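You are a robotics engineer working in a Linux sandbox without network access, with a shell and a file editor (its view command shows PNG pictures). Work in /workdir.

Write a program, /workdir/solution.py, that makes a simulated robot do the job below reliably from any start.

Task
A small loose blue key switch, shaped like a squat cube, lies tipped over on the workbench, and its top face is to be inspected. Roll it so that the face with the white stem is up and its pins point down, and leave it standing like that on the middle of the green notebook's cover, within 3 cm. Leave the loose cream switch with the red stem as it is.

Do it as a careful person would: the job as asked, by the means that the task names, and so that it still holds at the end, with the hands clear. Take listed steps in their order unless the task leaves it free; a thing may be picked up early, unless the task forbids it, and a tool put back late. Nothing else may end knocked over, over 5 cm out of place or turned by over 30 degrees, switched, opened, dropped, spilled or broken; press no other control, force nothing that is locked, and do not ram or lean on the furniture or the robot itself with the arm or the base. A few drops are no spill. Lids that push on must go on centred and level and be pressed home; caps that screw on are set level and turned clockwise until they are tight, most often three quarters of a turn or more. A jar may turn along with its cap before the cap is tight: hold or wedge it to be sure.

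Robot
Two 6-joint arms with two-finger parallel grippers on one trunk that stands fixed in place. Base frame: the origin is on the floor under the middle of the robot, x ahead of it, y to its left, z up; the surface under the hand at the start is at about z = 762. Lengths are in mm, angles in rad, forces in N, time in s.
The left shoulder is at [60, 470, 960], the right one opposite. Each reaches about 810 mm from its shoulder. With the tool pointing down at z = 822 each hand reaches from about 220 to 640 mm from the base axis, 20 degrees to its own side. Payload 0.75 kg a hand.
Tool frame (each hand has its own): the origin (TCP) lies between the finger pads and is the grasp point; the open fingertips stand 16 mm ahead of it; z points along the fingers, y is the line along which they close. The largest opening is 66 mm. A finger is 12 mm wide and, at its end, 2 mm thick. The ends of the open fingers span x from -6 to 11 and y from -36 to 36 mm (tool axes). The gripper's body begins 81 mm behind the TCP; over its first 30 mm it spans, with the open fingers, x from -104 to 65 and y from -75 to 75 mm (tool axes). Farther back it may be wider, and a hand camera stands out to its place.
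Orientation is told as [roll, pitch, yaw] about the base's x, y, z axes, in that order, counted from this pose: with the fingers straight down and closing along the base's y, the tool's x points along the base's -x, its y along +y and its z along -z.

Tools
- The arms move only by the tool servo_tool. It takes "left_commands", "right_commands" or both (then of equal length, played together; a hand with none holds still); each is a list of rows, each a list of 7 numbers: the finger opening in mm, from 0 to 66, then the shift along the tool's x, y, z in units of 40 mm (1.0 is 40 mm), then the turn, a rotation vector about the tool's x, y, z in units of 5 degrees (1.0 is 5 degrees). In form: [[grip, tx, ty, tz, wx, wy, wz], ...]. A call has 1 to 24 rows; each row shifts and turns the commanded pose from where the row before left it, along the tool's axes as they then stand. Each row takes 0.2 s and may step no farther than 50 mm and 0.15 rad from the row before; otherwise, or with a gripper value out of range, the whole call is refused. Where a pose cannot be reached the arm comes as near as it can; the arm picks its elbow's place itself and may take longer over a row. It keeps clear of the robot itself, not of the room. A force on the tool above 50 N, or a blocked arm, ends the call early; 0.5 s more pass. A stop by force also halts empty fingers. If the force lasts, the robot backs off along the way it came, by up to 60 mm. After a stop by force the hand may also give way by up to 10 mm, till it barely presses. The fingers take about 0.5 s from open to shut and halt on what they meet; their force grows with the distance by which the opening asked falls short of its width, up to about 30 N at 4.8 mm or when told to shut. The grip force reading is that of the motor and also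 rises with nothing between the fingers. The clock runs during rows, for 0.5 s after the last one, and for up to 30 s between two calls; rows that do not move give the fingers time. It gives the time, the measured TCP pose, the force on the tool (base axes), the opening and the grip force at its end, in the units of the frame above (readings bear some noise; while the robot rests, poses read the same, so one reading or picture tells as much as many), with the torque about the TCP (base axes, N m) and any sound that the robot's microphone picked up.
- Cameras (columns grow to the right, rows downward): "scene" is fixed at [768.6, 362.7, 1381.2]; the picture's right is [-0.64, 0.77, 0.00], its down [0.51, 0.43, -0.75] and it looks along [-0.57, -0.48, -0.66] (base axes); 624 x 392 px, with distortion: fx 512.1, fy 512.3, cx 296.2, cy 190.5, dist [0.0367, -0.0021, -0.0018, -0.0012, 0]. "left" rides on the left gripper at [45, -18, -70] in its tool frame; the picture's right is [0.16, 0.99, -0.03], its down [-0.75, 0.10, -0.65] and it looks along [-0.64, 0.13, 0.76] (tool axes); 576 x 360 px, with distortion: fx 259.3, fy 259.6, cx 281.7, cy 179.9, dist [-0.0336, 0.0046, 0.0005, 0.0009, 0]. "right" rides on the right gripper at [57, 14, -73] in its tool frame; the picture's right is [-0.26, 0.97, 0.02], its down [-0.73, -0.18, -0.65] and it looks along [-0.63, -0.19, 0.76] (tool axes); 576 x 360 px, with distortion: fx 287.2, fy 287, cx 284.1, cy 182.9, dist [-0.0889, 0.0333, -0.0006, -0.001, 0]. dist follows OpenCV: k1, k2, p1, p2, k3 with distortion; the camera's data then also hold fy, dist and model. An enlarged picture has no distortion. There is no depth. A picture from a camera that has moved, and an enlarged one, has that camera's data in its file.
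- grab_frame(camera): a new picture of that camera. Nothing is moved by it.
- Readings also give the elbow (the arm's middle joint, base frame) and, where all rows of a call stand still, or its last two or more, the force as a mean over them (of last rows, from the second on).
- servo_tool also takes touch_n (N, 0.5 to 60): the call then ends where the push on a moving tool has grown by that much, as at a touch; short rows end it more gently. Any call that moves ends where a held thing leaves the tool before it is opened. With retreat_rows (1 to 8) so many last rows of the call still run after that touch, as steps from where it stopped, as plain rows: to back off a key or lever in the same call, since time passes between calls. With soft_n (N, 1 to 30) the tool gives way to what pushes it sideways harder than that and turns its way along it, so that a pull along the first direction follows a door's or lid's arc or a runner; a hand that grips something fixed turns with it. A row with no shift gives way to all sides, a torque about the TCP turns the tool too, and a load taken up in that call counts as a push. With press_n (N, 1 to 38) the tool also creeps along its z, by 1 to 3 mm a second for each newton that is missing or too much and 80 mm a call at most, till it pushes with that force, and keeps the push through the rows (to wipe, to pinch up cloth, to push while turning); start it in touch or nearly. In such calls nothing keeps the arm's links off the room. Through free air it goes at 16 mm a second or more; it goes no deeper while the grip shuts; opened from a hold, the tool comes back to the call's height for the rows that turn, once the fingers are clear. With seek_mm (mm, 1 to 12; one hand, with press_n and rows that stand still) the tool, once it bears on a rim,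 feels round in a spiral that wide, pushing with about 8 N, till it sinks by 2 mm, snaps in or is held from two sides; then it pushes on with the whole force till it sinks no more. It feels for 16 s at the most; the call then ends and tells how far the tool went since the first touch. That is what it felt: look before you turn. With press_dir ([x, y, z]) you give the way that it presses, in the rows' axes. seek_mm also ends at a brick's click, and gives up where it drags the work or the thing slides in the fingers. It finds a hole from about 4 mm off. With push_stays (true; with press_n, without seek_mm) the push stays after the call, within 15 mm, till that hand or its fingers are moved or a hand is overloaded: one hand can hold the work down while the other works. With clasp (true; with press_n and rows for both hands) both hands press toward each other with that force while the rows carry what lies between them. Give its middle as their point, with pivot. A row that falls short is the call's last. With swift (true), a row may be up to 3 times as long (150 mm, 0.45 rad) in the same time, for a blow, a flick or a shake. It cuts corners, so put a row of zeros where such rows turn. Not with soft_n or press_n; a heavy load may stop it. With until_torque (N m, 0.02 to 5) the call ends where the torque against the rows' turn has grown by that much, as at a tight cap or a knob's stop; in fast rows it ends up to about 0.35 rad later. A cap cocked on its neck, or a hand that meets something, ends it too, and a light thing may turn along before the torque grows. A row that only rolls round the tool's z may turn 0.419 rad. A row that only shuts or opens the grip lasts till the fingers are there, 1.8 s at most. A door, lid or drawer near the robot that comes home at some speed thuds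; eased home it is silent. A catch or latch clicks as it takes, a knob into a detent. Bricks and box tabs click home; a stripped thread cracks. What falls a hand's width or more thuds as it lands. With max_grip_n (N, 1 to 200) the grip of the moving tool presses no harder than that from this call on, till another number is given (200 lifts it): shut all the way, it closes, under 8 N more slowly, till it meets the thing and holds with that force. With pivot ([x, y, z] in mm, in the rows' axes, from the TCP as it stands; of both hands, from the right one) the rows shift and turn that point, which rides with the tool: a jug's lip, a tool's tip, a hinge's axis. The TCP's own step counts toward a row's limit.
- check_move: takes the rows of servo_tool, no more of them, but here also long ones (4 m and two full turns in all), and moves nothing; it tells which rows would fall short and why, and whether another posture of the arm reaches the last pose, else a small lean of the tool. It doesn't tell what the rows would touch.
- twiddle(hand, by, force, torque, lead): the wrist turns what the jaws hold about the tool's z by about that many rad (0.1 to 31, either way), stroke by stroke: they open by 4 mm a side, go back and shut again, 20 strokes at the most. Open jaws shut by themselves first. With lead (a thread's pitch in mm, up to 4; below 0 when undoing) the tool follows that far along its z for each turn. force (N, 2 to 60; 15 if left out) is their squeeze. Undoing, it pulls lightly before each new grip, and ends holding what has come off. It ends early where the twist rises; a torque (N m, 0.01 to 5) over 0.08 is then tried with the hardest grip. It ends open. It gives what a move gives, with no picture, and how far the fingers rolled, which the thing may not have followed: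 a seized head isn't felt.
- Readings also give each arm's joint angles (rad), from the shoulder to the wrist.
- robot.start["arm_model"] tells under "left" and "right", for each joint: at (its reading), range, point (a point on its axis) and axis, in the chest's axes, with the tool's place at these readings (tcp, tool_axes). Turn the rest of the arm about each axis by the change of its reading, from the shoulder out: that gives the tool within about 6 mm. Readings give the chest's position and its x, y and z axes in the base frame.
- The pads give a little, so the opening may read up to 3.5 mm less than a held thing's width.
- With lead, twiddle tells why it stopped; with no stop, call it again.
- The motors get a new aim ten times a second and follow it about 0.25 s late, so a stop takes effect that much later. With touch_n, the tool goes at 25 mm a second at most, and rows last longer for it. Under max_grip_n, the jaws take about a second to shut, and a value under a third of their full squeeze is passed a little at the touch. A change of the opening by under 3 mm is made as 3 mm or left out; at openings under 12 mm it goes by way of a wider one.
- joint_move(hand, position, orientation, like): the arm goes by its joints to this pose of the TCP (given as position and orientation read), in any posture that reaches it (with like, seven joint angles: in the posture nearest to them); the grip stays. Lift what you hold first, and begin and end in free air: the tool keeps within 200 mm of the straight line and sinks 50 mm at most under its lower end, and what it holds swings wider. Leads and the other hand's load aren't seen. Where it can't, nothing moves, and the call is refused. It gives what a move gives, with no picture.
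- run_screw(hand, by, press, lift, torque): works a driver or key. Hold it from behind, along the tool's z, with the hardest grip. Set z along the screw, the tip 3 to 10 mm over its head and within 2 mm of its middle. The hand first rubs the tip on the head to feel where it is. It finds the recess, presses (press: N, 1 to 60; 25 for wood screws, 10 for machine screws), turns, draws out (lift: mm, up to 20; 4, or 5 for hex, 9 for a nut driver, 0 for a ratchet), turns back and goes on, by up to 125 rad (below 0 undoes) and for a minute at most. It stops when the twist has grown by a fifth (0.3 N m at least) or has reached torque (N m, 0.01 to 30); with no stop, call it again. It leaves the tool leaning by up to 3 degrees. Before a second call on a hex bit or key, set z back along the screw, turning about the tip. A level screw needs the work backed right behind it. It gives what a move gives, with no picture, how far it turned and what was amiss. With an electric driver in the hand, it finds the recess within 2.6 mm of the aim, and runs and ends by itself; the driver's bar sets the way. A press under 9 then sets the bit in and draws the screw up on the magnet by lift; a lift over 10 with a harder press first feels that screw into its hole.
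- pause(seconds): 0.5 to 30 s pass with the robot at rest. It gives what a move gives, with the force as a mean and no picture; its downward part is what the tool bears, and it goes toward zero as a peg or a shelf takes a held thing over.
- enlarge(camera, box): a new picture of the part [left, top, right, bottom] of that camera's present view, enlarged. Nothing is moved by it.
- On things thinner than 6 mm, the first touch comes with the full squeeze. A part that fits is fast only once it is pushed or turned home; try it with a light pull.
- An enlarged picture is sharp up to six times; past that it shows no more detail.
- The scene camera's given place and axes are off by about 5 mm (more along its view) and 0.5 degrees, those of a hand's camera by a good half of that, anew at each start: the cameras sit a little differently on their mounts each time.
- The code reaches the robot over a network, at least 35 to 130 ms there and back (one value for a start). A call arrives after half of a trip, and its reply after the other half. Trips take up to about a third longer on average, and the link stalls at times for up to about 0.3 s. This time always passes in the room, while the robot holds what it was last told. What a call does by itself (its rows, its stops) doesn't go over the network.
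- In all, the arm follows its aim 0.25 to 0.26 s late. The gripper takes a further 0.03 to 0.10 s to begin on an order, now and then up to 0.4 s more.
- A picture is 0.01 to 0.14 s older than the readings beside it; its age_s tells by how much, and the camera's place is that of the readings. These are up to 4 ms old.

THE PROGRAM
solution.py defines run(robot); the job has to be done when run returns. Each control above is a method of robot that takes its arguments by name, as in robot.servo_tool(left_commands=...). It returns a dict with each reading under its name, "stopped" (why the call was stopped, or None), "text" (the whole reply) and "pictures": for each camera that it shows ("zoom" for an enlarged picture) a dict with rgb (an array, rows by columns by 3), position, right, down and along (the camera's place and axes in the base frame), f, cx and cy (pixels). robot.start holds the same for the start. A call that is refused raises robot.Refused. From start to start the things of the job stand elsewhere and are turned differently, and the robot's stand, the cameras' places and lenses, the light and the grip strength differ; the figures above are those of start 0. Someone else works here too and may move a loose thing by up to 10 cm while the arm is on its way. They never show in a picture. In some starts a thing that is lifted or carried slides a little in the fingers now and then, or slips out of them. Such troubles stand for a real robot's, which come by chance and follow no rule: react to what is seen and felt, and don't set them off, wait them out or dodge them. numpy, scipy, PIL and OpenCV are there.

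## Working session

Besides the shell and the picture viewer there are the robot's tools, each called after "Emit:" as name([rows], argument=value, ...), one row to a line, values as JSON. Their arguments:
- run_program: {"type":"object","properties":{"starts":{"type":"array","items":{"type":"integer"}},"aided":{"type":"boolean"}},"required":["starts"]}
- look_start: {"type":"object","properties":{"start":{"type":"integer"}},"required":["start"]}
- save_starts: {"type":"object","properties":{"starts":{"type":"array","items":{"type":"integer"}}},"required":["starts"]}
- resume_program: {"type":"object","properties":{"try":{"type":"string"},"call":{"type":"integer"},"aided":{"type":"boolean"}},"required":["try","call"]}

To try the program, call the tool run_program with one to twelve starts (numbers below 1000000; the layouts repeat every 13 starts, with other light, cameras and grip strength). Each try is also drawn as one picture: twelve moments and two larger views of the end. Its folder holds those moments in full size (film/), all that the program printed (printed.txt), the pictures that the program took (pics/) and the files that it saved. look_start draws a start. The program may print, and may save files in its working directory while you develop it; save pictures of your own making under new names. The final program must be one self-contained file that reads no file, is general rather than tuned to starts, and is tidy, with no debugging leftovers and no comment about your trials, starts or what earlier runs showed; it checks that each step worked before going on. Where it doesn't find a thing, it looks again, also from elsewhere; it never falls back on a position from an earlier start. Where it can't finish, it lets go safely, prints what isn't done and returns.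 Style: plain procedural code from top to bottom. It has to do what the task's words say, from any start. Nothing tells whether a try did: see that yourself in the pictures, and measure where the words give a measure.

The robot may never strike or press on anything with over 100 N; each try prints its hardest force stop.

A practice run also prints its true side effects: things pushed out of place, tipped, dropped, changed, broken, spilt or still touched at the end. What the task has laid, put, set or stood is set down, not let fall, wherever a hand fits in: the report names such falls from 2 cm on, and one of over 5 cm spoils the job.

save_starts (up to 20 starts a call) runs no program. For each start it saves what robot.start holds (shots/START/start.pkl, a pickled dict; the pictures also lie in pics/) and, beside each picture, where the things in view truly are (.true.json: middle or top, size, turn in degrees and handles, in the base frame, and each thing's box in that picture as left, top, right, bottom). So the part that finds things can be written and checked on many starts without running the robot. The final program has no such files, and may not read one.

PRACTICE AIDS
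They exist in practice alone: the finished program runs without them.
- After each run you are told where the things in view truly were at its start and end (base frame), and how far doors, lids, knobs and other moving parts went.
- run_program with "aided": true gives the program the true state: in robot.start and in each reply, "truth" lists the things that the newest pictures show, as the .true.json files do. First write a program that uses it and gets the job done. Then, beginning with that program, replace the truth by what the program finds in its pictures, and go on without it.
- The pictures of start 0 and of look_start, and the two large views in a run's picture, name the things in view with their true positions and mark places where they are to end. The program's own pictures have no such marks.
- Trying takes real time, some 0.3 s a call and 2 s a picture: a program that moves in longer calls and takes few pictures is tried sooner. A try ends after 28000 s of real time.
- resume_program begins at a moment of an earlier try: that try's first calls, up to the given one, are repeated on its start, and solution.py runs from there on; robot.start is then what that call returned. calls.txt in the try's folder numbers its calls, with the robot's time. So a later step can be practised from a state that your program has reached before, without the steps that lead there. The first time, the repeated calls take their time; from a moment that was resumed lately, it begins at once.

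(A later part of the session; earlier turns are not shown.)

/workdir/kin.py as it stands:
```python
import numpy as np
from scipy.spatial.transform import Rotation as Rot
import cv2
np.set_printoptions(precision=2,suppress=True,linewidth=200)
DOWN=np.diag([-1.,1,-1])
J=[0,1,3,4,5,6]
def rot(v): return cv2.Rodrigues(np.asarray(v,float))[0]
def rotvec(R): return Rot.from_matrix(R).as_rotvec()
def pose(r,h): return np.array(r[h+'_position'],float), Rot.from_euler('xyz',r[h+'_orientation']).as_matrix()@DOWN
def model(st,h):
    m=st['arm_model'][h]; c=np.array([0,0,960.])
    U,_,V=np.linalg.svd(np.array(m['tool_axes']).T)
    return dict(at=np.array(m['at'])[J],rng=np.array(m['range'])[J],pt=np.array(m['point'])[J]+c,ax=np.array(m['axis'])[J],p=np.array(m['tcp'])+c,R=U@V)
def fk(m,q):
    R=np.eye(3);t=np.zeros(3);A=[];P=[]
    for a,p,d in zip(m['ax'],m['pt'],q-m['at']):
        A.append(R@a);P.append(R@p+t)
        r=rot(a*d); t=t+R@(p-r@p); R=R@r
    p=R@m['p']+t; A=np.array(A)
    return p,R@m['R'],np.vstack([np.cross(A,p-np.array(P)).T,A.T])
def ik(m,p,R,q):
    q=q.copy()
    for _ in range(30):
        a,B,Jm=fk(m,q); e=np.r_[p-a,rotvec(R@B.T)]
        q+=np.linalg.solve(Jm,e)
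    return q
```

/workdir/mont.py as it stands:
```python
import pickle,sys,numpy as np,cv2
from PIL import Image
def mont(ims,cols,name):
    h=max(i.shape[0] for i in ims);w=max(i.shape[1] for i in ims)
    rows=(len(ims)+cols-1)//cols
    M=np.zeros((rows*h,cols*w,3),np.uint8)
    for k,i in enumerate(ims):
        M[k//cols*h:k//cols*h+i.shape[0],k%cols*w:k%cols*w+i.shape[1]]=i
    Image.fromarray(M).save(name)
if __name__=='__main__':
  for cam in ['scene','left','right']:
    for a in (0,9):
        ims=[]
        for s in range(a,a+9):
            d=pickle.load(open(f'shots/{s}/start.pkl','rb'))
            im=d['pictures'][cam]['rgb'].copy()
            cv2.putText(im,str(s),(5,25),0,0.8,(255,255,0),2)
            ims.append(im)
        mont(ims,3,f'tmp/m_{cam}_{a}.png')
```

View /workdir/tmp/a.png

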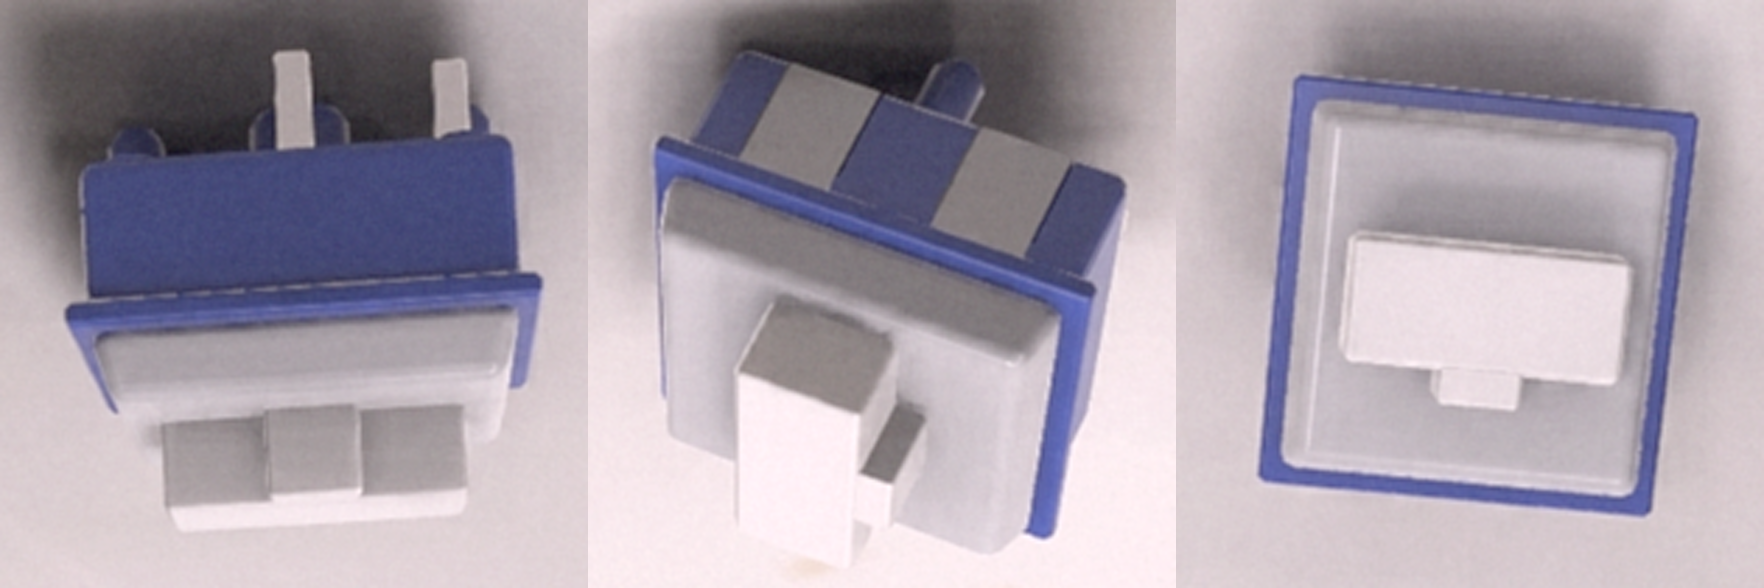

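```bash
cd /workdir; cat > vis.py <<'E'
import cv2
import numpy as np
from scipy.spatial.transform import Rotation

UP = np.array([0.0, 0.0, 1.0])


def unit(v):
    return v / np.linalg.norm(v, axis=-1, keepdims=True)


def rot(v):
    return cv2.Rodrigues(np.asarray(v, float))[0]


def rotvec(R):
    return Rotation.from_matrix(R).as_rotvec()


def angle(a, b):
    return float(np.degrees(np.arccos(np.clip(unit(a) @ unit(b), -1, 1))))


def frame_about(z):
    """A rotation whose third column is z."""
    x = unit(np.cross(np.eye(3)[np.argmin(np.abs(z))], z))
    return np.column_stack([x, np.cross(z, x), z])


def axes(pic):
    return np.column_stack([pic["right"], pic["down"], pic["along"]])


def lens(pic):
    K = np.array([[pic["f"], 0, pic["cx"]], [0, pic.get("fy", pic["f"]), pic["cy"]], [0, 0, 1.0]])
    return K, np.asarray(pic.get("dist", np.zeros(5)), float)


def project(pic, points):
    local = (np.reshape(points, (-1, 3)) - pic["position"]) @ axes(pic)
    pixels = cv2.projectPoints(local, np.zeros(3), np.zeros(3), *lens(pic))[0]
    return pixels.reshape(np.shape(points)[:-1] + (2,))


def rays(pic, pixels):
    flat = cv2.undistortPoints(np.reshape(pixels, (-1, 1, 2)).astype(float), *lens(pic))[:, 0]
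    ways = unit(np.column_stack([flat, np.ones(len(flat))]) @ axes(pic).T)
    return ways.reshape(np.shape(pixels)[:-1] + (3,))


def sample(image, pixels):
    grid = np.asarray(pixels, np.float32)
    return cv2.remap(image, grid[..., 0], grid[..., 1], cv2.INTER_LINEAR, borderMode=cv2.BORDER_REPLICATE)


def balanced(pic, blur=0.8):
    """The picture with its colour cast taken out; pale grey things come out near 1."""
    rgb = cv2.GaussianBlur(pic["rgb"].astype(np.float32), (0, 0), blur)
    low, high = rgb.min(2), rgb.max(2)
    pale = (low > 0.68 * high) & (low > 0.55 * np.percentile(low, 99.5))
    if (pale & (high < 250)).sum() > 200:
        pale &= high < 250
    return rgb / (np.median(rgb[pale], 0) if pale.any() else np.float32(160))


BLUE, GREY, WHITE = 1, 2, 3
DIM = dict(base=6.9, bz=-2.3, fl=7.5, f0=2.6, f1=3.2, cov=6.75, ct=5.4, sx=5.1, sy0=-2.25, sy1=2.25, st=8.6, nx=1.5, ny=3.8, nt=8.2,
           c0=1.8, c1=5.0)


def build(D):
    global LOWS, HIGHS, KINDS, EDGE_AT, EDGE_WAY
    b, bz, fl, f0, f1, cov, ct, sx, sy0, sy1, st, nx, ny, nt, c0, c1 = D.values()
    parts = [
        ((-b, -b, bz), (b, b, f0), BLUE),
        ((-fl, -fl, f0), (fl, fl, f1), BLUE),
        ((-cov, -cov, f1), (cov, cov, ct), GREY),
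        ((-sx, sy0, ct), (sx, sy1, st), WHITE),
        ((-nx, sy1, ct), (nx, ny, nt), WHITE),
        ((-b - .05, c0, bz + .05), (b + .05, c1, f0), GREY),
        ((-b - .05, -c1, bz + .05), (b + .05, -c0, f0), GREY),
        ((-1.4, -1.4, bz - 2.6), (1.4, 1.4, bz), BLUE),
        ((4.7, -.8, bz - 2.5), (6.3, .8, bz), BLUE),
        ((-6.3, -.8, bz - 2.5), (-4.7, .8, bz), BLUE),
        ((-.5, 5.7, bz - 3), (.5, 6.1, bz), GREY),
        ((4.5, 3.6, bz - 3), (5.5, 4.0, bz), GREY),
    ]
    LOWS, HIGHS, KINDS = (np.array(column) for column in zip(*parts))
    at, way = [], []
    for i, (low, high) in enumerate(zip(LOWS[:7], HIGHS[:7])):
        for k in range(3):
            n = COUNT[i][k]
            for a in (low, high):
                for c in (low, high):
                    for s in np.linspace(low[k] + 0.8, high[k] - 0.8, n):
                        p = np.empty(3)
                        p[k], p[(k + 1) % 3], p[(k + 2) % 3] = s, a[(k + 1) % 3], c[(k + 2) % 3]
                        at.append(p)
                        way.append(np.eye(3)[k])
    EDGE_AT, EDGE_WAY = np.array(at), np.array(way)


COUNT = [(13, 13, 4), (15, 15, 0), (13, 13, 0), (10, 4, 3), (3, 0, 2), (0, 3, 4), (0, 3, 4)]
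build(DIM)


def cast(eye, ways):
    """What rays meet first on the switch (its own axes): kind (0 for nothing), face number and distance."""
    inverse = 1 / np.where(np.abs(ways) < 1e-9, 1e-9, ways).T[:, :, None]
    a, b = (LOWS - eye).T[:, None] * inverse, (HIGHS - eye).T[:, None] * inverse
    enter = np.minimum(a, b)
    near = enter.max(0)
    near[near > np.maximum(a, b).min(0)] = np.inf
    part, n = near.argmin(1), np.arange(len(ways))
    depth = near[n, part]
    hit = np.isfinite(depth)
    return KINDS[part] * hit, (3 * part + enter[:, n, part].argmax(0) + 1) * hit, depth


def switch_maps(pic):
    rgb = balanced(pic)
    excess = rgb[..., 2] - rgb[..., :2].max(2)
    mask = (excess > 0.2 * rgb[..., 2]) & (excess > 0.06)
    if mask.sum() < 30:
        return None
    level = np.percentile(excess[mask], 75)
    mask &= excess > 0.3 * level
    light = rgb.mean(2)
    return {"blue": np.clip(excess / level, 0, 1.2).astype(np.float32), "mask": mask.astype(np.float32),
            "light": np.log(light + 0.1), "dark": ((rgb.max(2) < 0.3) & ~mask).astype(np.float32)}


def edge_matches(pic, maps, p, R, span):
    """Visible model edges, each with its normal in the picture and the way to the best edge within span (mm)."""
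    eye = (pic["position"] - p) @ R
    sight = EDGE_AT - eye
    reach = np.linalg.norm(sight, axis=1)
    side = unit(np.cross(sight, EDGE_WAY))
    kind_a, face_a, depth_a = cast(eye, unit(sight + 0.12 * side))
    kind_b, face_b, depth_b = cast(eye, unit(sight - 0.12 * side))
    sign = (kind_a == BLUE) * 1.0 - (kind_b == BLUE)
    seen = (face_a != face_b) & (np.abs(np.minimum(depth_a, depth_b) - reach) < 0.7)
    seen &= (sign != 0) | (kind_a == WHITE) | (kind_b == WHITE)
    points, sign = EDGE_AT[seen] @ R.T + p, sign[seen]
    across = side[seen] @ R.T
    steps = np.arange(-span - 0.2, span + 0.25, 0.1)
    pixels = project(pic, points)
    lines = pixels[:, None] + steps[:, None] * (project(pic, points + across) - pixels)[:, None]
    blue, light = sample(maps["blue"], lines), sample(maps["light"], lines)
    plain = np.maximum(blue, sample(maps["dark"], lines)) < 0.35
    rise = np.where(sign[:, None] != 0, (blue[:, 4:] - blue[:, :-4]) * sign[:, None],
                    4 * np.abs(light[:, 4:] - light[:, :-4]) * plain[:, 4:] * plain[:, :-4])
    steps = steps[2:-2]
    best = (rise * np.exp(-0.5 * (steps / span) ** 2)).argmax(1)
    strength = rise[np.arange(len(rise)), best]
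    peak = np.clip(rise - 0.6 * strength[:, None], 1e-9, None) * (np.abs(steps - steps[best, None]) < 0.35)
    return points, across, peak @ steps / peak.sum(1), np.clip(2.5 * strength - 0.25, 0, 1), np.nonzero(seen)[0]


def refine(pic, maps, p, R, spans):
    for span in spans:
        points, across, gaps, trust, _ = edge_matches(pic, maps, p, R, span)
        A = np.hstack([across, np.cross(points - p, across)])
        sight = unit(p - pic["position"])
        damping = np.diag([0.01, 0.01, 0.01, 3, 3, 3]) * span
        damping[:3, :3] -= span * np.outer(sight, sight) * (0.01 - (8 / np.linalg.norm(p - pic["position"])) ** 2)
        step = np.zeros(6)
        for _ in range(3):
            weight = trust / (1 + ((gaps - A @ step) / (0.25 * span)) ** 2)
            step = np.linalg.solve((A.T * weight) @ A + damping, A.T @ (weight * gaps))
        p, R = p + step[:3], rot(step[3:]) @ R
    return p, R


def fit_score(pic, maps, p, R):
    _, _, gaps, trust, _ = edge_matches(pic, maps, p, R, 0.4)
    side = frame_about(unit(p - pic["position"]))[:, :2]
    grid = p + np.stack(np.meshgrid(*[np.linspace(-14, 14, 64)] * 2), -1) @ side.T
    pixels = project(pic, grid)
    kind = cast((pic["position"] - p) @ R, unit(grid.reshape(-1, 3) - pic["position"]) @ R)[0].reshape(64, 64)
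    mask, dark = sample(maps["mask"], pixels), sample(maps["dark"], pixels)
    model = (kind == BLUE) * (1 - 0.7 * dark)
    overlap = 2 * (model * mask).sum() / (model.sum() + mask.sum() + 1e-9)
    return 0.5 * overlap + 0.5 * np.mean(trust * np.exp(-0.5 * (gaps / 0.2) ** 2))


RINGS = np.linspace(0.08, 1.0, 14)[:, None, None] * np.stack(
    [np.cos(np.radians(np.arange(0, 360, 5))), np.sin(np.radians(np.arange(0, 360, 5)))], -1)


def signature(mask):
    centre, radius = cv2.minEnclosingCircle(cv2.findNonZero((mask > 0.5).astype(np.uint8)))
    rings = sample(cv2.GaussianBlur(mask, (0, 0), radius / 14), centre + radius * RINGS)
    rings = (rings - rings.mean()) * np.sqrt(RINGS[:, :1, 0])
    return np.array(centre), radius, np.fft.rfft(rings / np.linalg.norm(rings))


PLANE = np.stack(np.meshgrid(*[np.arange(-40, 41) / 3] * 2), -1)
BANK = []


def view_bank():
    if not BANK:
        for i in range(400):
            z = 1 - (2 * i + 1) / 400
            view = frame_about(np.array([np.sqrt(1 - z * z) * np.cos(2.39996 * i), np.sqrt(1 - z * z) * np.sin(2.39996 * i), z]))
            kind = cast(-200 * view[:, 2], unit(PLANE.reshape(-1, 2) @ view[:, :2].T + 200 * view[:, 2]))[0]
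            centre, radius, rings = signature((kind == BLUE).reshape(81, 81).astype(np.float32))
            BANK.append((view, (centre - 40) / 3, radius / 3, rings))
    return BANK


def first_guesses(pic, maps, distance, count=10):
    size = max(3, int(5 * pic["f"] / distance))
    n, labels = cv2.connectedComponents(cv2.dilate(maps["mask"].astype(np.uint8), np.ones((size, size))))
    mask = maps["mask"] * (labels == np.bincount(labels.ravel(), maps["mask"].ravel()).argmax())
    middle = cv2.minEnclosingCircle(cv2.findNonZero(mask.astype(np.uint8)))[0]
    sight = frame_about(rays(pic, np.array(middle)))
    plane = np.stack(np.meshgrid(*[np.arange(-120, 121) / 6] * 2), -1)
    flat = sample(mask, project(pic, pic["position"] + distance * sight[:, 2] + plane @ sight[:, :2].T))
    if (flat > 0.5).sum() < 30:
        return []
    centre, radius, rings = signature(flat)
    centre, radius = (centre - 120) / 6, radius / 6
    bank = view_bank()
    match = np.fft.irfft((np.conj([entry[3] for entry in bank]) * rings).sum(1))
    guesses = []
    for index in np.argsort(-match, axis=None)[:600]:
        view, offset, size, _ = bank[index // 72]
        turned = sight @ rot([0, 0, np.radians(5 * (index % 72))])
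        R = turned @ view.T
        if all(angle(R[:, 2], other[:, 2]) > 18 or abs(R[:, 0] @ other[:, 0]) < 0.9 for _, other in guesses):
            p = pic["position"] + sight @ np.append(centre, distance) * size / radius - turned[:, :2] @ offset
            guesses.append((p, R))
            if len(guesses) == count:
                break
    return guesses


def fit_switch(pic, distance, guesses=()):
    maps = switch_maps(pic)
    if maps is None:
        return None

    def best_of(starts, spans):
        fits = [refine(pic, maps, p, R, spans) for p, R in starts]
        return max([(fit_score(pic, maps, p, R), p, R) for p, R in fits], key=lambda fit: fit[0])

    starts = list(guesses) + first_guesses(pic, maps, distance)
    if not starts:
        return None
    _, p, R = best_of(starts, (1.5, 1.2, 1.0, 0.7, 0.5, 0.4))
    score, p, R = best_of([(p, R @ rot(UP * k * np.pi / 2)) for k in range(4)], (0.9, 0.6, 0.4, 0.4, 0.3, 0.3))
    return score, p, R
E
cat > dbg.py <<'E'
import numpy as np,cv2
def overlay(V,pic,p,R,size=300,txt=''):
    maps=V.switch_maps(pic)
    out=V.edge_matches(pic,maps,p,R,0.4); pts,tr=out[0],out[3]
    c=V.project(pic,p); k=size/(32*pic['f']/np.linalg.norm(p-pic['position']))
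    M=np.array([[k,0,size/2-k*c[0]],[0,k,size/2-k*c[1]]])
    im=cv2.warpAffine(pic['rgb'],M,(size,size),flags=cv2.INTER_CUBIC)
    for u,t in zip(V.project(pic,pts),tr):
        u=M[:,:2]@u+M[:,2]; cv2.circle(im,(int(round(u[0])),int(round(u[1]))),1,(0,255,0) if t>.5 else (255,0,0),-1)
    cv2.putText(im,txt,(3,14),0,0.45,(255,255,0),1)
    return im
def desc(R):
    return f'tilt {np.degrees(np.arccos(np.clip(R[2,2],-1,1))):.1f} yaw {np.degrees(np.arctan2(R[1,0],R[0,0])):.1f}'
E
cat > t1.py <<'E'
import pickle,time,numpy as np,vis as V
from dbg import *; from mont import mont
np.set_printoptions(precision=2,suppress=True,linewidth=200)
L=pickle.load(open('runs/005_start0/log.pkl','rb'))
pics=[l[4]['pictures']['zoom'] for l in L if l[0]=='zoom']
ims=[];fits=[]
for pic in pics:
    t=time.time(); s,p,R=V.fit_switch(pic,np.linalg.norm(pic['position']-[437,180,767])); fits.append([p,R])
    print(round(s,2),p,desc(R),round(time.time()-t,2)); ims.append(overlay(V,pic,p,R,360,f'{s:.2f} '+desc(R)))
mont(ims,5,'tmp/a.png'); pickle.dump((pics,fits),open('tmp/fits.pkl','wb'))
E
python3 t1.py
```

```text
0.75 [421.26 164.5  730.57] tilt 26.1 yaw 156.4 3.66
0.83 [432.95 184.51 774.03] tilt 23.9 yaw 159.6 0.36
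0.81 [433.82 185.64 771.83] tilt 24.9 yaw 159.9 0.33
0.89 [436.94 185.1  774.14] tilt 26.3 yaw 160.3 0.35
0.86 [436.92 189.04 772.44] tilt 24.2 yaw 159.8 0.33
0.9 [443.21 181.12 780.12] tilt 22.5 yaw 158.8 0.33
0.85 [433.85 181.55 776.91] tilt 23.2 yaw 158.0 0.33
0.86 [433.43 188.92 773.47] tilt 21.9 yaw -20.4 0.34
0.94 [438.86 186.22 778.2 ] tilt 30.4 yaw 156.4 0.33
0.78 [439.97 193.23 764.83] tilt 24.9 yaw -19.7 0.32
```

View /workdir/tmp/a.png

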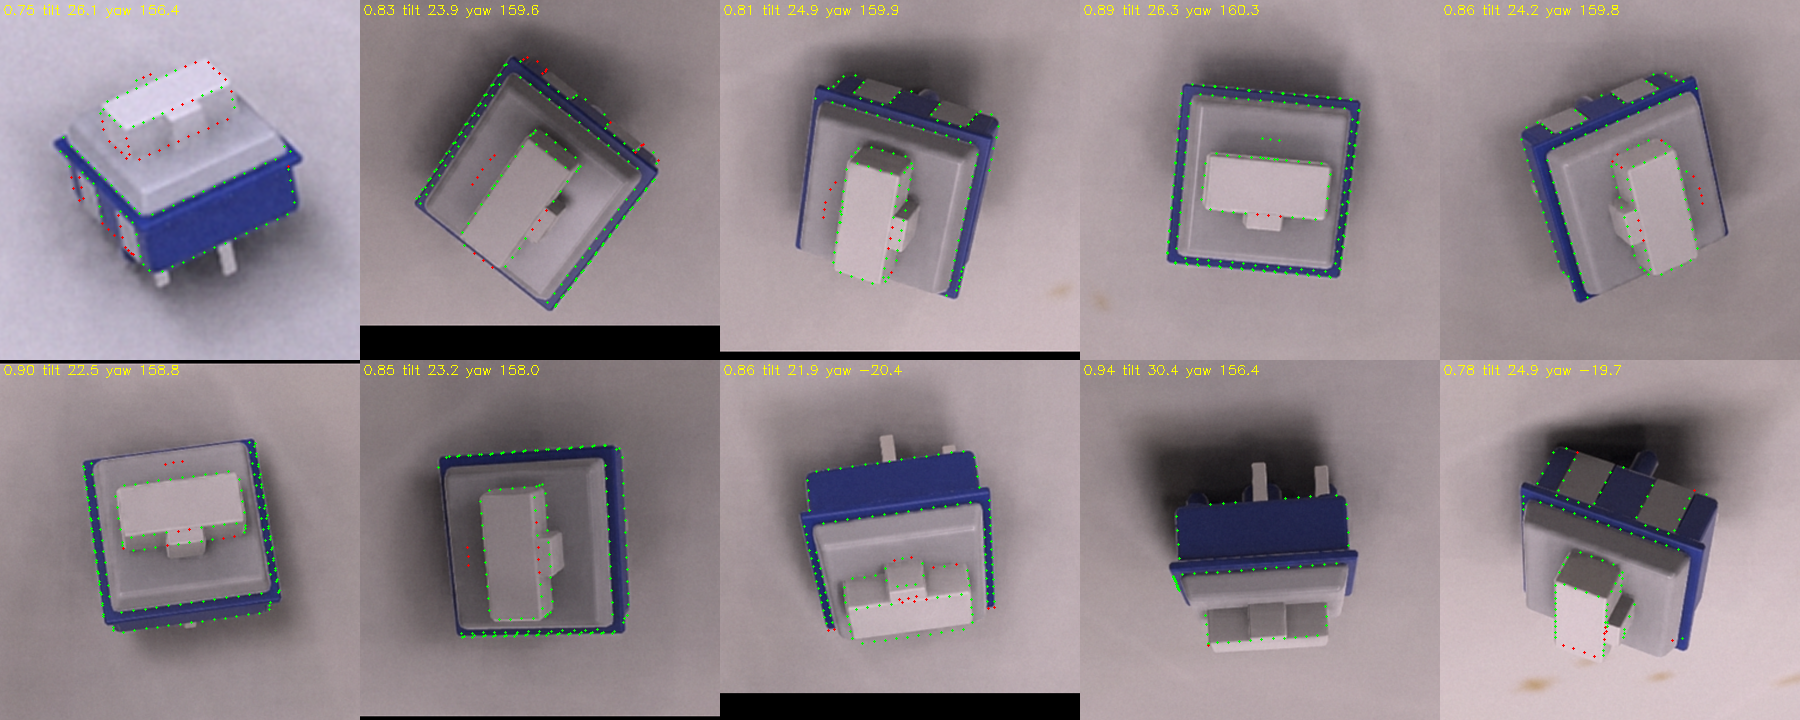

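```bash
cd /workdir; python3 - <<'E'
s=open('vis.py').read()
a=s.index('BLUE, GREY, WHITE'); b=s.index('def switch_maps')
s=s[:a]+'''BLUE, GREY, WHITE = 1, 2, 3
DIM = dict(base=6.9, bz=-2.3, fl=7.5, f0=2.6, f1=3.2, cov=6.75, ct=5.4, sx=5.1, sy0=-2.25, sy1=2.25, st=8.6, nx=1.5, ny=3.8, nt=8.5,
           c0=1.8, c1=5.0, tap=0.6, btap=0.0, cx=7.0, cz=-2.2, p1=5.9, p2=3.8, px=5.0, pz=-5.3)


def build(D):
    global NORMALS, OFFSETS, KINDS, EDGE_AT, EDGE_WAY, EDGE_PART
    b, bz, fl, f0, f1, cov, ct, sx, sy0, sy1, st, nx, ny, nt, c0, c1, tap, btap, cx, cz, p1, p2, px, pz = D.values()
    parts = [
        ((-b, -b, bz), (b, b, f0), btap, BLUE, (13, 13, 4)),
        ((-fl, -fl, f0), (fl, fl, f1), 0, BLUE, (15, 15, 0)),
        ((-cov, -cov, f1), (cov, cov, ct), tap, GREY, (13, 13, 0)),
        ((-sx, sy0, ct), (sx, sy1, st), 0, WHITE, (10, 4, 3)),
        ((-nx, sy1, ct), (nx, ny, nt), 0, WHITE, (4, 2, 3)),
        ((-cx, c0, cz), (cx, c1, f0), 0, GREY, (0, 3, 4)),
        ((-cx, -c1, cz), (cx, -c0, f0), 0, GREY, (0, 3, 4)),
        ((-1.4, -1.4, bz - 2.6), (1.4, 1.4, bz), 0, BLUE, (0, 0, 0)),
        ((4.7, -.8, bz - 2.5), (6.3, .8, bz), 0, BLUE, (0, 0, 0)),
        ((-6.3, -.8, bz - 2.5), (-4.7, .8, bz), 0, BLUE, (0, 0, 0)),
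        ((-.5, p1 - .15, pz), (.5, p1 + .15, bz), 0, WHITE, (1, 0, 2)),
        ((px - .5, p2 - .15, pz), (px + .5, p2 + .15, bz), 0, WHITE, (1, 0, 2)),
    ]
    normals, offsets, edges = [], [], []
    for number, (low, high, taper, kind, counts) in enumerate(parts):
        corner = np.array([[[[(low, high)[i][0] + k * taper * (1 - 2 * i), (low, high)[j][1] + k * taper * (1 - 2 * j),
                              (low, high)[k][2]] for k in (0, 1)] for j in (0, 1)] for i in (0, 1)])
        slope = taper / (high[2] - low[2])
        normal = np.array([[-1, 0, slope], [0, -1, slope], [0, 0, -1], [1, 0, slope], [0, 1, slope], [0, 0, 1]])
        normals.append(normal)
        offsets.append(np.append(normal[:3] @ corner[0, 0, 0], normal[3:] @ corner[1, 1, 1]))
        for axis, count in enumerate(counts):
            for a, b_ in np.moveaxis(corner, axis, 2).reshape(4, 2, 3):
                edges += [(a + (b_ - a) * (i + 1) / (count + 1), unit(b_ - a), number) for i in range(count)]
    NORMALS, OFFSETS = np.swapaxes(normals, 0, 1), np.transpose(offsets)
    KINDS = np.array([p[3] for p in parts])
    EDGE_AT, EDGE_WAY, EDGE_PART = (np.array(c) for c in zip(*edges))


build(DIM)


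def cast(eye, ways):
    """What rays meet first on the switch (its own axes): kind (0 for nothing), face number and distance."""
    slope = (NORMALS @ ways.T + 1e-9).astype(np.float32)
    reach = (OFFSETS - NORMALS @ eye).astype(np.float32)[..., None] / slope
    enter = np.where(slope < 0, reach, -np.inf)
    near = enter.max(0)
    near[near > np.where(slope < 0, np.inf, reach).min(0)] = np.inf
    part, n = near.argmin(0), np.arange(len(ways))
    hit = np.isfinite(near[part, n])
    return KINDS[part] * hit, np.where(hit, 6 * part + enter[:, part, n].argmax(0), -1), near[part, n]


'''+s[b:]
s=s.replace("seen = (face_a != face_b) & (np.abs(np.minimum(depth_a, depth_b) - reach) < 0.7)",
"seen = (face_a != face_b) & (np.maximum(depth_a, depth_b) > reach - 0.5)\n    seen &= (face_a // 6 == EDGE_PART) | (face_b // 6 == EDGE_PART)")
open('vis.py','w').write(s)
E
cat > fitdims.py <<'E'
import pickle,time,numpy as np,vis as V
from dbg import *; from mont import mont
np.set_printoptions(precision=2,suppress=True,linewidth=200)
pics,fits=pickle.load(open('tmp/fits.pkl','rb'))
pics=pics[1:];fits=fits[1:]
for f in fits:
    if f[1][0,0]<0: f[1]=f[1]@V.rot([0,0,np.pi])
maps=[V.switch_maps(p) for p in pics]
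D=dict(V.DIM); free=[k for k in D if k not in('fl','f1')]
for it,span in enumerate([.8,.7,.6,.5,.4,.4,.3,.3,.3,.3]):
    V.build(D); E0=V.EDGE_AT.copy(); dE=[]
    for k in free:
        D2=dict(D);D2[k]+=.01;V.build(D2);dE.append((V.EDGE_AT-E0)/.01)
    V.build(D); dE=np.array(dE)
    rows=[];g=[];w=[]
    for i,(pic,m,f) in enumerate(zip(pics,maps,fits)):
        f[:]=V.refine(pic,m,*f,[span,span])
        pts,ac,gaps,tr,idx=V.edge_matches(pic,m,*f,span)
        A=np.zeros((len(pts),len(free)+6*len(pics)))
        A[:,:len(free)]=np.einsum('knj,nj->nk',dE[:,idx]@f[1].T,ac)
        A[:,len(free)+6*i:len(free)+6*i+6]=np.hstack([ac,np.cross(pts-f[0],ac)])
        rows.append(A);g.append(gaps);w.append(tr/(1+(gaps/(.4*span))**2))
    A=np.vstack(rows);g=np.concatenate(g);w=np.concatenate(w)
    x=np.linalg.solve((A.T*w)@A+np.diag([.3]*len(free)+[1e-4]*6*len(pics)),A.T@(w*g))
    for k,d in zip(free,x): D[k]+=d
    for i,f in enumerate(fits):
        s=x[len(free)+6*i:][:6]; f[:]=f[0]+s[:3],V.rot(s[3:])@f[1]
    print(it,np.sqrt((w*g*g).sum()/w.sum()))
print({k:round(float(v),2) for k,v in D.items()})
V.build(D); ims=[]
for pic in pickle.load(open('tmp/fits.pkl','rb'))[0]:
    t=time.time(); s,p,R=V.fit_switch(pic,np.linalg.norm(pic['position']-[437,180,767]))
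    Rt=V.rot([0,0,np.radians(-24.4)])@V.rot([np.radians(27),0,0])
    print(round(s,2),p-[437,180,767],desc(R),np.degrees(V.rotvec(Rt@R.T)),round(time.time()-t,2)); ims.append(overlay(V,pic,p,R,360,f'{s:.2f} '+desc(R)))
mont(ims,5,'tmp/a.png')
E
python3 fitdims.py
```

```text
0 0.12373964136682779
1 0.0871640755495062
2 0.0778290941887507
3 0.06988179276209239
4 0.06251747971004006
5 0.06172689469659737
6 0.054035033662145675
7 0.05355721212784596
8 0.053310861685513855
9 0.053353764404895365
{'base': 6.69, 'bz': -2.23, 'fl': 7.5, 'f0': 2.67, 'f1': 3.2, 'cov': 6.77, 'ct': 5.17, 'sx': 5.01, 'sy0': -2.14, 'sy1': 2.16, 'st': 8.14, 'nx': 1.52, 'ny': 3.33, 'nt': 8.02, 'c0': 1.7, 'c1': 4.93, 'tap': 0.54, 'btap': -0.15, 'cx': 7.1, 'cz': -2.2, 'p1': 6.09, 'p2': 4.09, 'px': 5.1, 'pz': -5.46}
0.78 [ -2.07  -7.56 -10.45] tilt 26.2 yaw -23.8 [ 0.98  0.19 -0.62] 1.06
0.86 [-4.21  4.49  7.32] tilt 25.1 yaw -20.1 [ 0.66 -4.04 -4.38] 0.22
0.88 [-4.32  5.61  7.1 ] tilt 25.5 yaw -20.1 [ 0.37 -3.53 -4.35] 0.19
0.93 [-0.07  4.89  7.42] tilt 25.1 yaw -20.0 [ 0.64 -4.07 -4.49] 0.2
0.85 [1.08 8.38 7.86] tilt 25.4 yaw -20.5 [ 0.57 -3.21 -3.92] 0.19
0.9 [ 6.31  1.23 13.76] tilt 24.6 yaw -21.4 [ 1.21 -3.66 -3.11] 0.18
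0.85 [-3.38  1.63 11.17] tilt 25.9 yaw -20.8 [ 0.07 -2.88 -3.65] 0.19
0.93 [-3.16  9.8   8.01] tilt 23.8 yaw -20.3 [ 2.03 -4.09 -4.16] 0.19
0.91 [ 2.46  6.48 12.57] tilt 22.8 yaw -21.3 [ 3.03 -4.1  -3.24] 0.17
0.82 [-1.05 14.39  1.43] tilt 25.1 yaw -19.9 [ 1.   -2.75 -4.5 ] 0.18
```

View /workdir/tmp/a.png

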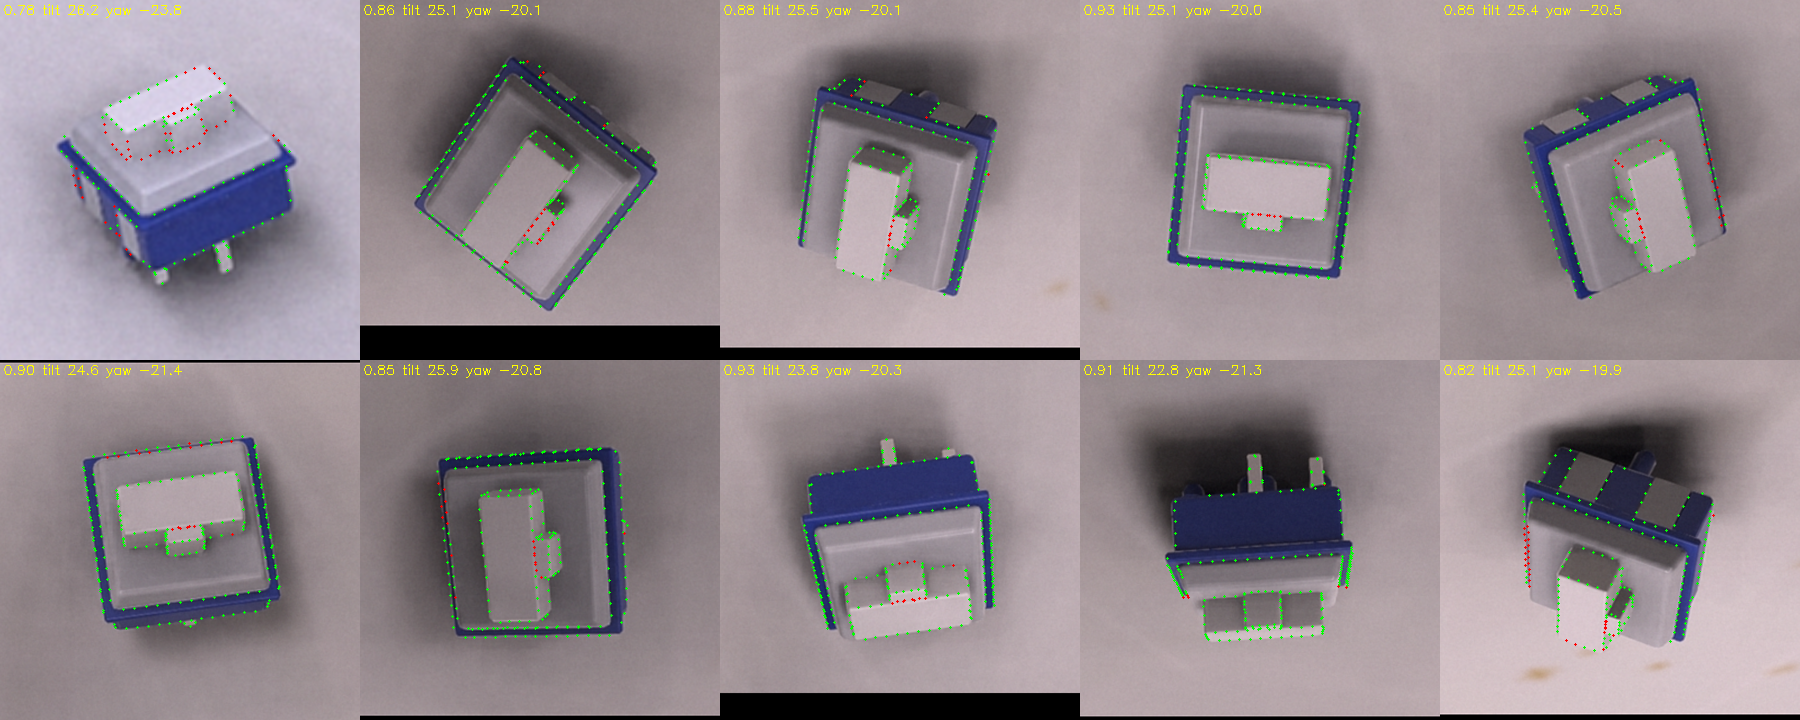

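```bash
cd /workdir; python3 - <<'E'
import re
s=open('vis.py').read()
a=s.index('DIM = dict'); b=s.index('def build')
s=s[:a]+"DIM = {'base': 6.72, 'bz': -2.23, 'fl': 7.5, 'f0': 2.67, 'f1': 3.2, 'cov': 6.77, 'ct': 5.17, 'sx': 5.01, 'sy0': -2.15, 'sy1': 2.15, 'st': 8.14, 'nx': 1.52, 'ny': 3.33, 'nt': 8.05, 'c0': 1.7, 'c1': 4.93, 'tap': 0.54, 'btap': -0.15, 'cx': 7.05, 'cz': -2.2, 'p1': 6.0, 'p2': 4.0, 'px': 5.05, 'pz': -5.4}\n\n\n"+s[b:]
open('vis.py','w').write(s)
E
cat > fing.py <<'E'
import pickle,numpy as np,cv2,vis as V,truth
from kin import pose
from mont import mont
from scipy.optimize import minimize
np.set_printoptions(precision=2,suppress=True,linewidth=200)
def outline(G,g):
    w,t,k,k2,m=G; P=[];T=[]
    for s in(1,-1):
        c=np.array([[w+k*30,g/2,-14],[w,g/2,16],[-w,g/2,16],[-w,g/2+t,16],[-w-k2*25,g/2+t+m*25,-9]])*[1,s,1]
        for a,b,n in zip(c,c[1:],(8,8,2,8)):
            for i in range(n): P.append(a+(b-a)*(i+.5)/n);T.append(s*V.unit(b-a))
    return np.array(P),np.array(T)
data=[]
for s in truth.starts():
    d=pickle.load(open(f'shots/{s}/start.pkl','rb'))
    for h in('left','right'):
        pic=d['pictures'][h];p,R=pose(d,h)
        loc=dict(pic,position=(pic['position']-p)@R,right=pic['right']@R,down=pic['down']@R,along=pic['along']@R)
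        data.append((s,h,loc,cv2.GaussianBlur(pic['rgb'].astype(np.float32).max(2),(0,0),0.7)))
def score(loc,L,G,offs,d=1.5):
    P,T=outline(G,66); u=V.project(loc,P); t=V.unit(V.project(loc,P+T*.1)-u); n=np.stack([t[:,1],-t[:,0]],1)
    U=V.project(loc,P+np.reshape(offs,(-1,1,3)))
    a,b=V.sample(L,U+d*n),V.sample(L,U-d*n)
    return ((a-b)/(V.sample(L,U+4*n)+V.sample(L,U-4*n)+30)).mean(1)
G=np.array([6,2,.25,.25,.55])
grid=np.stack(np.meshgrid(*[np.arange(-8,9)]*3),-1).reshape(-1,3)*1.
small=np.stack(np.meshgrid(*[np.arange(-3,4)]*3),-1).reshape(-1,3)*1.
for it in range(6):
    O=[];S=[]
    for i,(s,h,loc,L) in enumerate(data):
        o=grid[score(loc,L,G,grid,2.5).argmax()] if it<2 else Oo[i]
        for st in(.4,.15):
            sc=score(loc,L,G,o+small*st); o=o+small[sc.argmax()]*st
        O.append(o);S.append(sc.max())
    Oo=O=np.array(O);S=np.array(S)
    r=minimize(lambda x:-np.mean([score(d[2],d[3],x[:5],o+x[5:])[0] for d,o in zip(data[::3],O[::3])]),np.r_[G,0,0,0],method='BFGS',options=dict(eps=.01,maxiter=25))
    G=r.x[:5];Oo=O+r.x[5:]; print(G,r.x[5:],-r.fun,O.mean(0),O.std(0),np.sort(S)[:8])
print(O[0::2].mean(0),O[1::2].mean(0),np.abs(O).max(0))
ims=[]
for i in list(np.argsort(S)[:6])+[0,1,2]:
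    s,h,loc,L=data[i]; im=cv2.resize(loc['rgb'][40:220,110:470],None,fx=1.7,fy=1.7)
    for o,c in((O[i],(0,255,0)),):
        for u in V.project(loc,outline(G,66)[0]+o): cv2.circle(im,(int((u[0]-109.5)*1.7),int((u[1]-39.5)*1.7)),1,c,-1)
    cv2.putText(im,f'{s}{h} {O[i]} {S[i]:.2f}',(3,14),0,.5,(255,0,0)); ims.append(im)
mont(ims,3,'tmp/a.png')
E
time python3 fing.py
```

```text
[6.   2.   0.25 0.25 0.55] [0. 0. 0.] 0.07233131 [ 0.15  1.33 -5.4 ] [4.56 6.67 4.58] [0.04 0.04 0.04 0.04 0.04 0.04 0.04 0.04]
[6.   2.   0.25 0.25 0.55] [0. 0. 0.] 0.07233131 [ 0.15  1.33 -5.4 ] [4.56 6.67 4.58] [0.04 0.04 0.04 0.04 0.04 0.04 0.04 0.04]
[6.   2.   0.25 0.25 0.55] [0. 0. 0.] 0.07373347 [ 0.05  1.33 -5.52] [4.66 6.93 4.75] [0.04 0.04 0.04 0.04 0.04 0.04 0.04 0.04]
[6.   2.   0.25 0.25 0.55] [0. 0. 0.] 0.074506514 [-0.03  1.33 -5.52] [4.73 7.09 4.81] [0.04 0.04 0.04 0.04 0.04 0.04 0.04 0.04]
[6.   2.   0.25 0.25 0.55] [0. 0. 0.] 0.075228006 [-0.07  1.31 -5.5 ] [4.76 7.16 4.83] [0.04 0.04 0.04 0.04 0.04 0.04 0.04 0.04]
[6.   2.   0.25 0.25 0.55] [0. 0. 0.] 0.07534534 [-0.08  1.31 -5.5 ] [4.77 7.19 4.86] [0.04 0.04 0.04 0.04 0.04 0.04 0.04 0.04]
[-0.05  4.43 -6.27] [-0.12 -1.82 -4.73] [ 9.55 14.1  15.05]
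real	2m14.706s
user	2m31.967s
sys	0m7.983s
```

View /workdir/tmp/a.png

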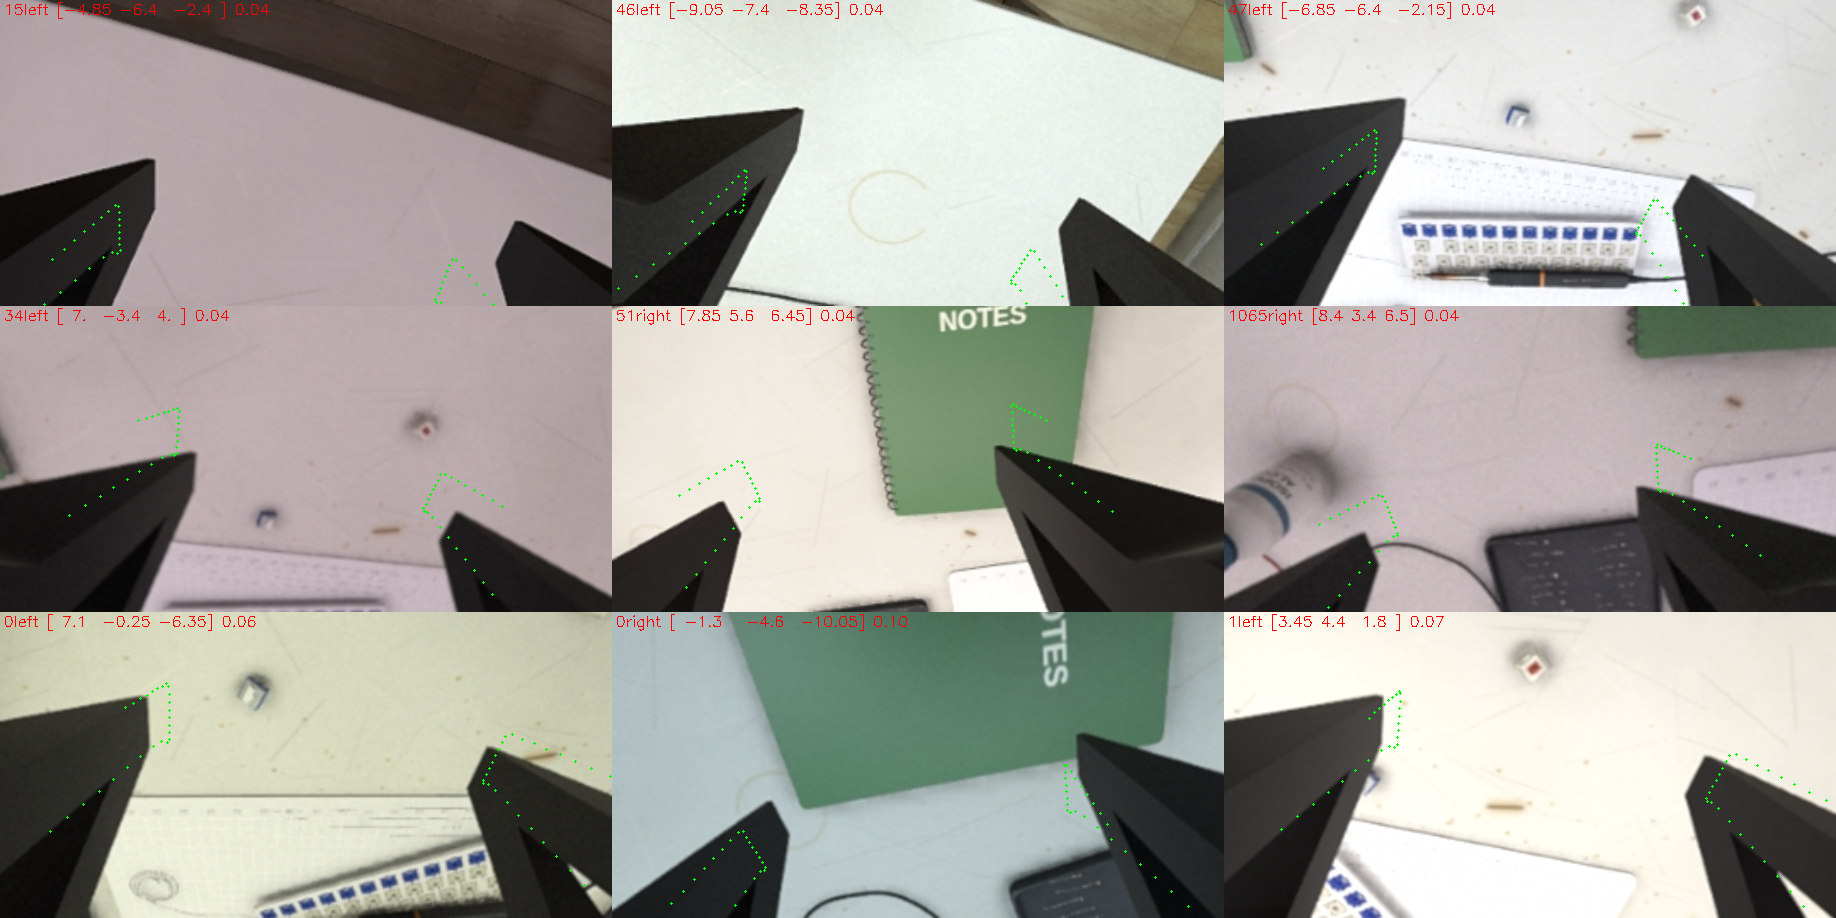

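```bash
cd /workdir; export OMP_NUM_THREADS=1; python3 - <<'E'
import pickle,numpy as np,cv2,vis as V
from kin import pose
d=pickle.load(open('shots/0/start.pkl','rb'));h='left'
pic=d['pictures'][h];p,R=pose(d,h)
loc=dict(pic,position=(pic['position']-p)@R,right=pic['right']@R,down=pic['down']@R,along=pic['along']@R)
for u,y in[((196,90),-33),((197,120),-33),((160,210),-33),((90,359),-33),((397,120),33),((385,143),33),((430,359),33),((0,127),-70),((575,205),70)]:
    r=V.rays(loc,np.array(u)); print(u,loc['position']+r*(y-loc['position'][1])/r[1])
E
python3 - <<'E'
s=open('/workdir/fing.py').read()
s=s.replace("n=np.stack([t[:,1],-t[:,0]],1)","n=-np.stack([t[:,1],-t[:,0]],1)").replace("G=np.array([6,2,.25,.25,.55])","G=np.array([5.5,1.5,.36,.15,.45])").replace("for s in truth.starts():","for s in truth.starts()[:20]:").replace("range(6):","range(3):").replace("cv2.GaussianBlur(pic['rgb'].astype(np.float32).max(2),(0,0),0.7)","cv2.GaussianBlur(pic['rgb'].astype(np.float64).max(2),(0,0),0.7)").replace("method='BFGS',options=dict(eps=.01,maxiter=25)","method='Nelder-Mead',options=dict(maxfev=400,initial_simplex=np.r_[G,0,0,0]+np.vstack([np.zeros(8),np.diag([.5,.5,.05,.05,.05,.4,.4,.4])]))")
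open('/workdir/fing.py','w').write(s)
E
time python3 fing.py
```

```text
(196, 90) [ 17.43 -33.    -8.4 ]
(197, 120) [  9.55 -33.    -8.8 ]
(160, 210) [  8.13 -33.   -39.1 ]
(90, 359) [  9.82 -33.   -61.93]
(397, 120) [ 7.45 33.   13.59]
(385, 143) [-2.84 33.   14.09]
(430, 359) [-26.95  33.   -51.89]
(0, 127) [ 10.28 -70.   -22.56]
(575, 205) [  8.33  70.   -25.68]
[5.34 0.01 0.36 0.19 0.55] [ 0.16 -0.01  0.03] 0.2565590650861891 [ 2.54  0.29 -2.69] [2.32 2.43 3.24] [0.2  0.2  0.2  0.21 0.21 0.21 0.21 0.22]
[5.42 0.02 0.36 0.2  0.58] [-0.07 -0.02  0.03] 0.2614929749973221 [ 2.36  0.52 -2.01] [2.6  2.31 3.38] [0.2  0.21 0.21 0.21 0.21 0.22 0.22 0.22]
[5.45 0.03 0.36 0.2  0.58] [-0.02 -0.01  0.01] 0.26182341402576087 [ 2.3  0.5 -2. ] [2.59 2.3  3.34] [0.21 0.21 0.21 0.21 0.21 0.22 0.22 0.22]
[ 1.92 -0.56 -0.77] [ 2.69  1.56 -3.22] [7.93 5.83 8.92]
real	0m14.643s
user	0m12.554s
sys	0m2.263s
```

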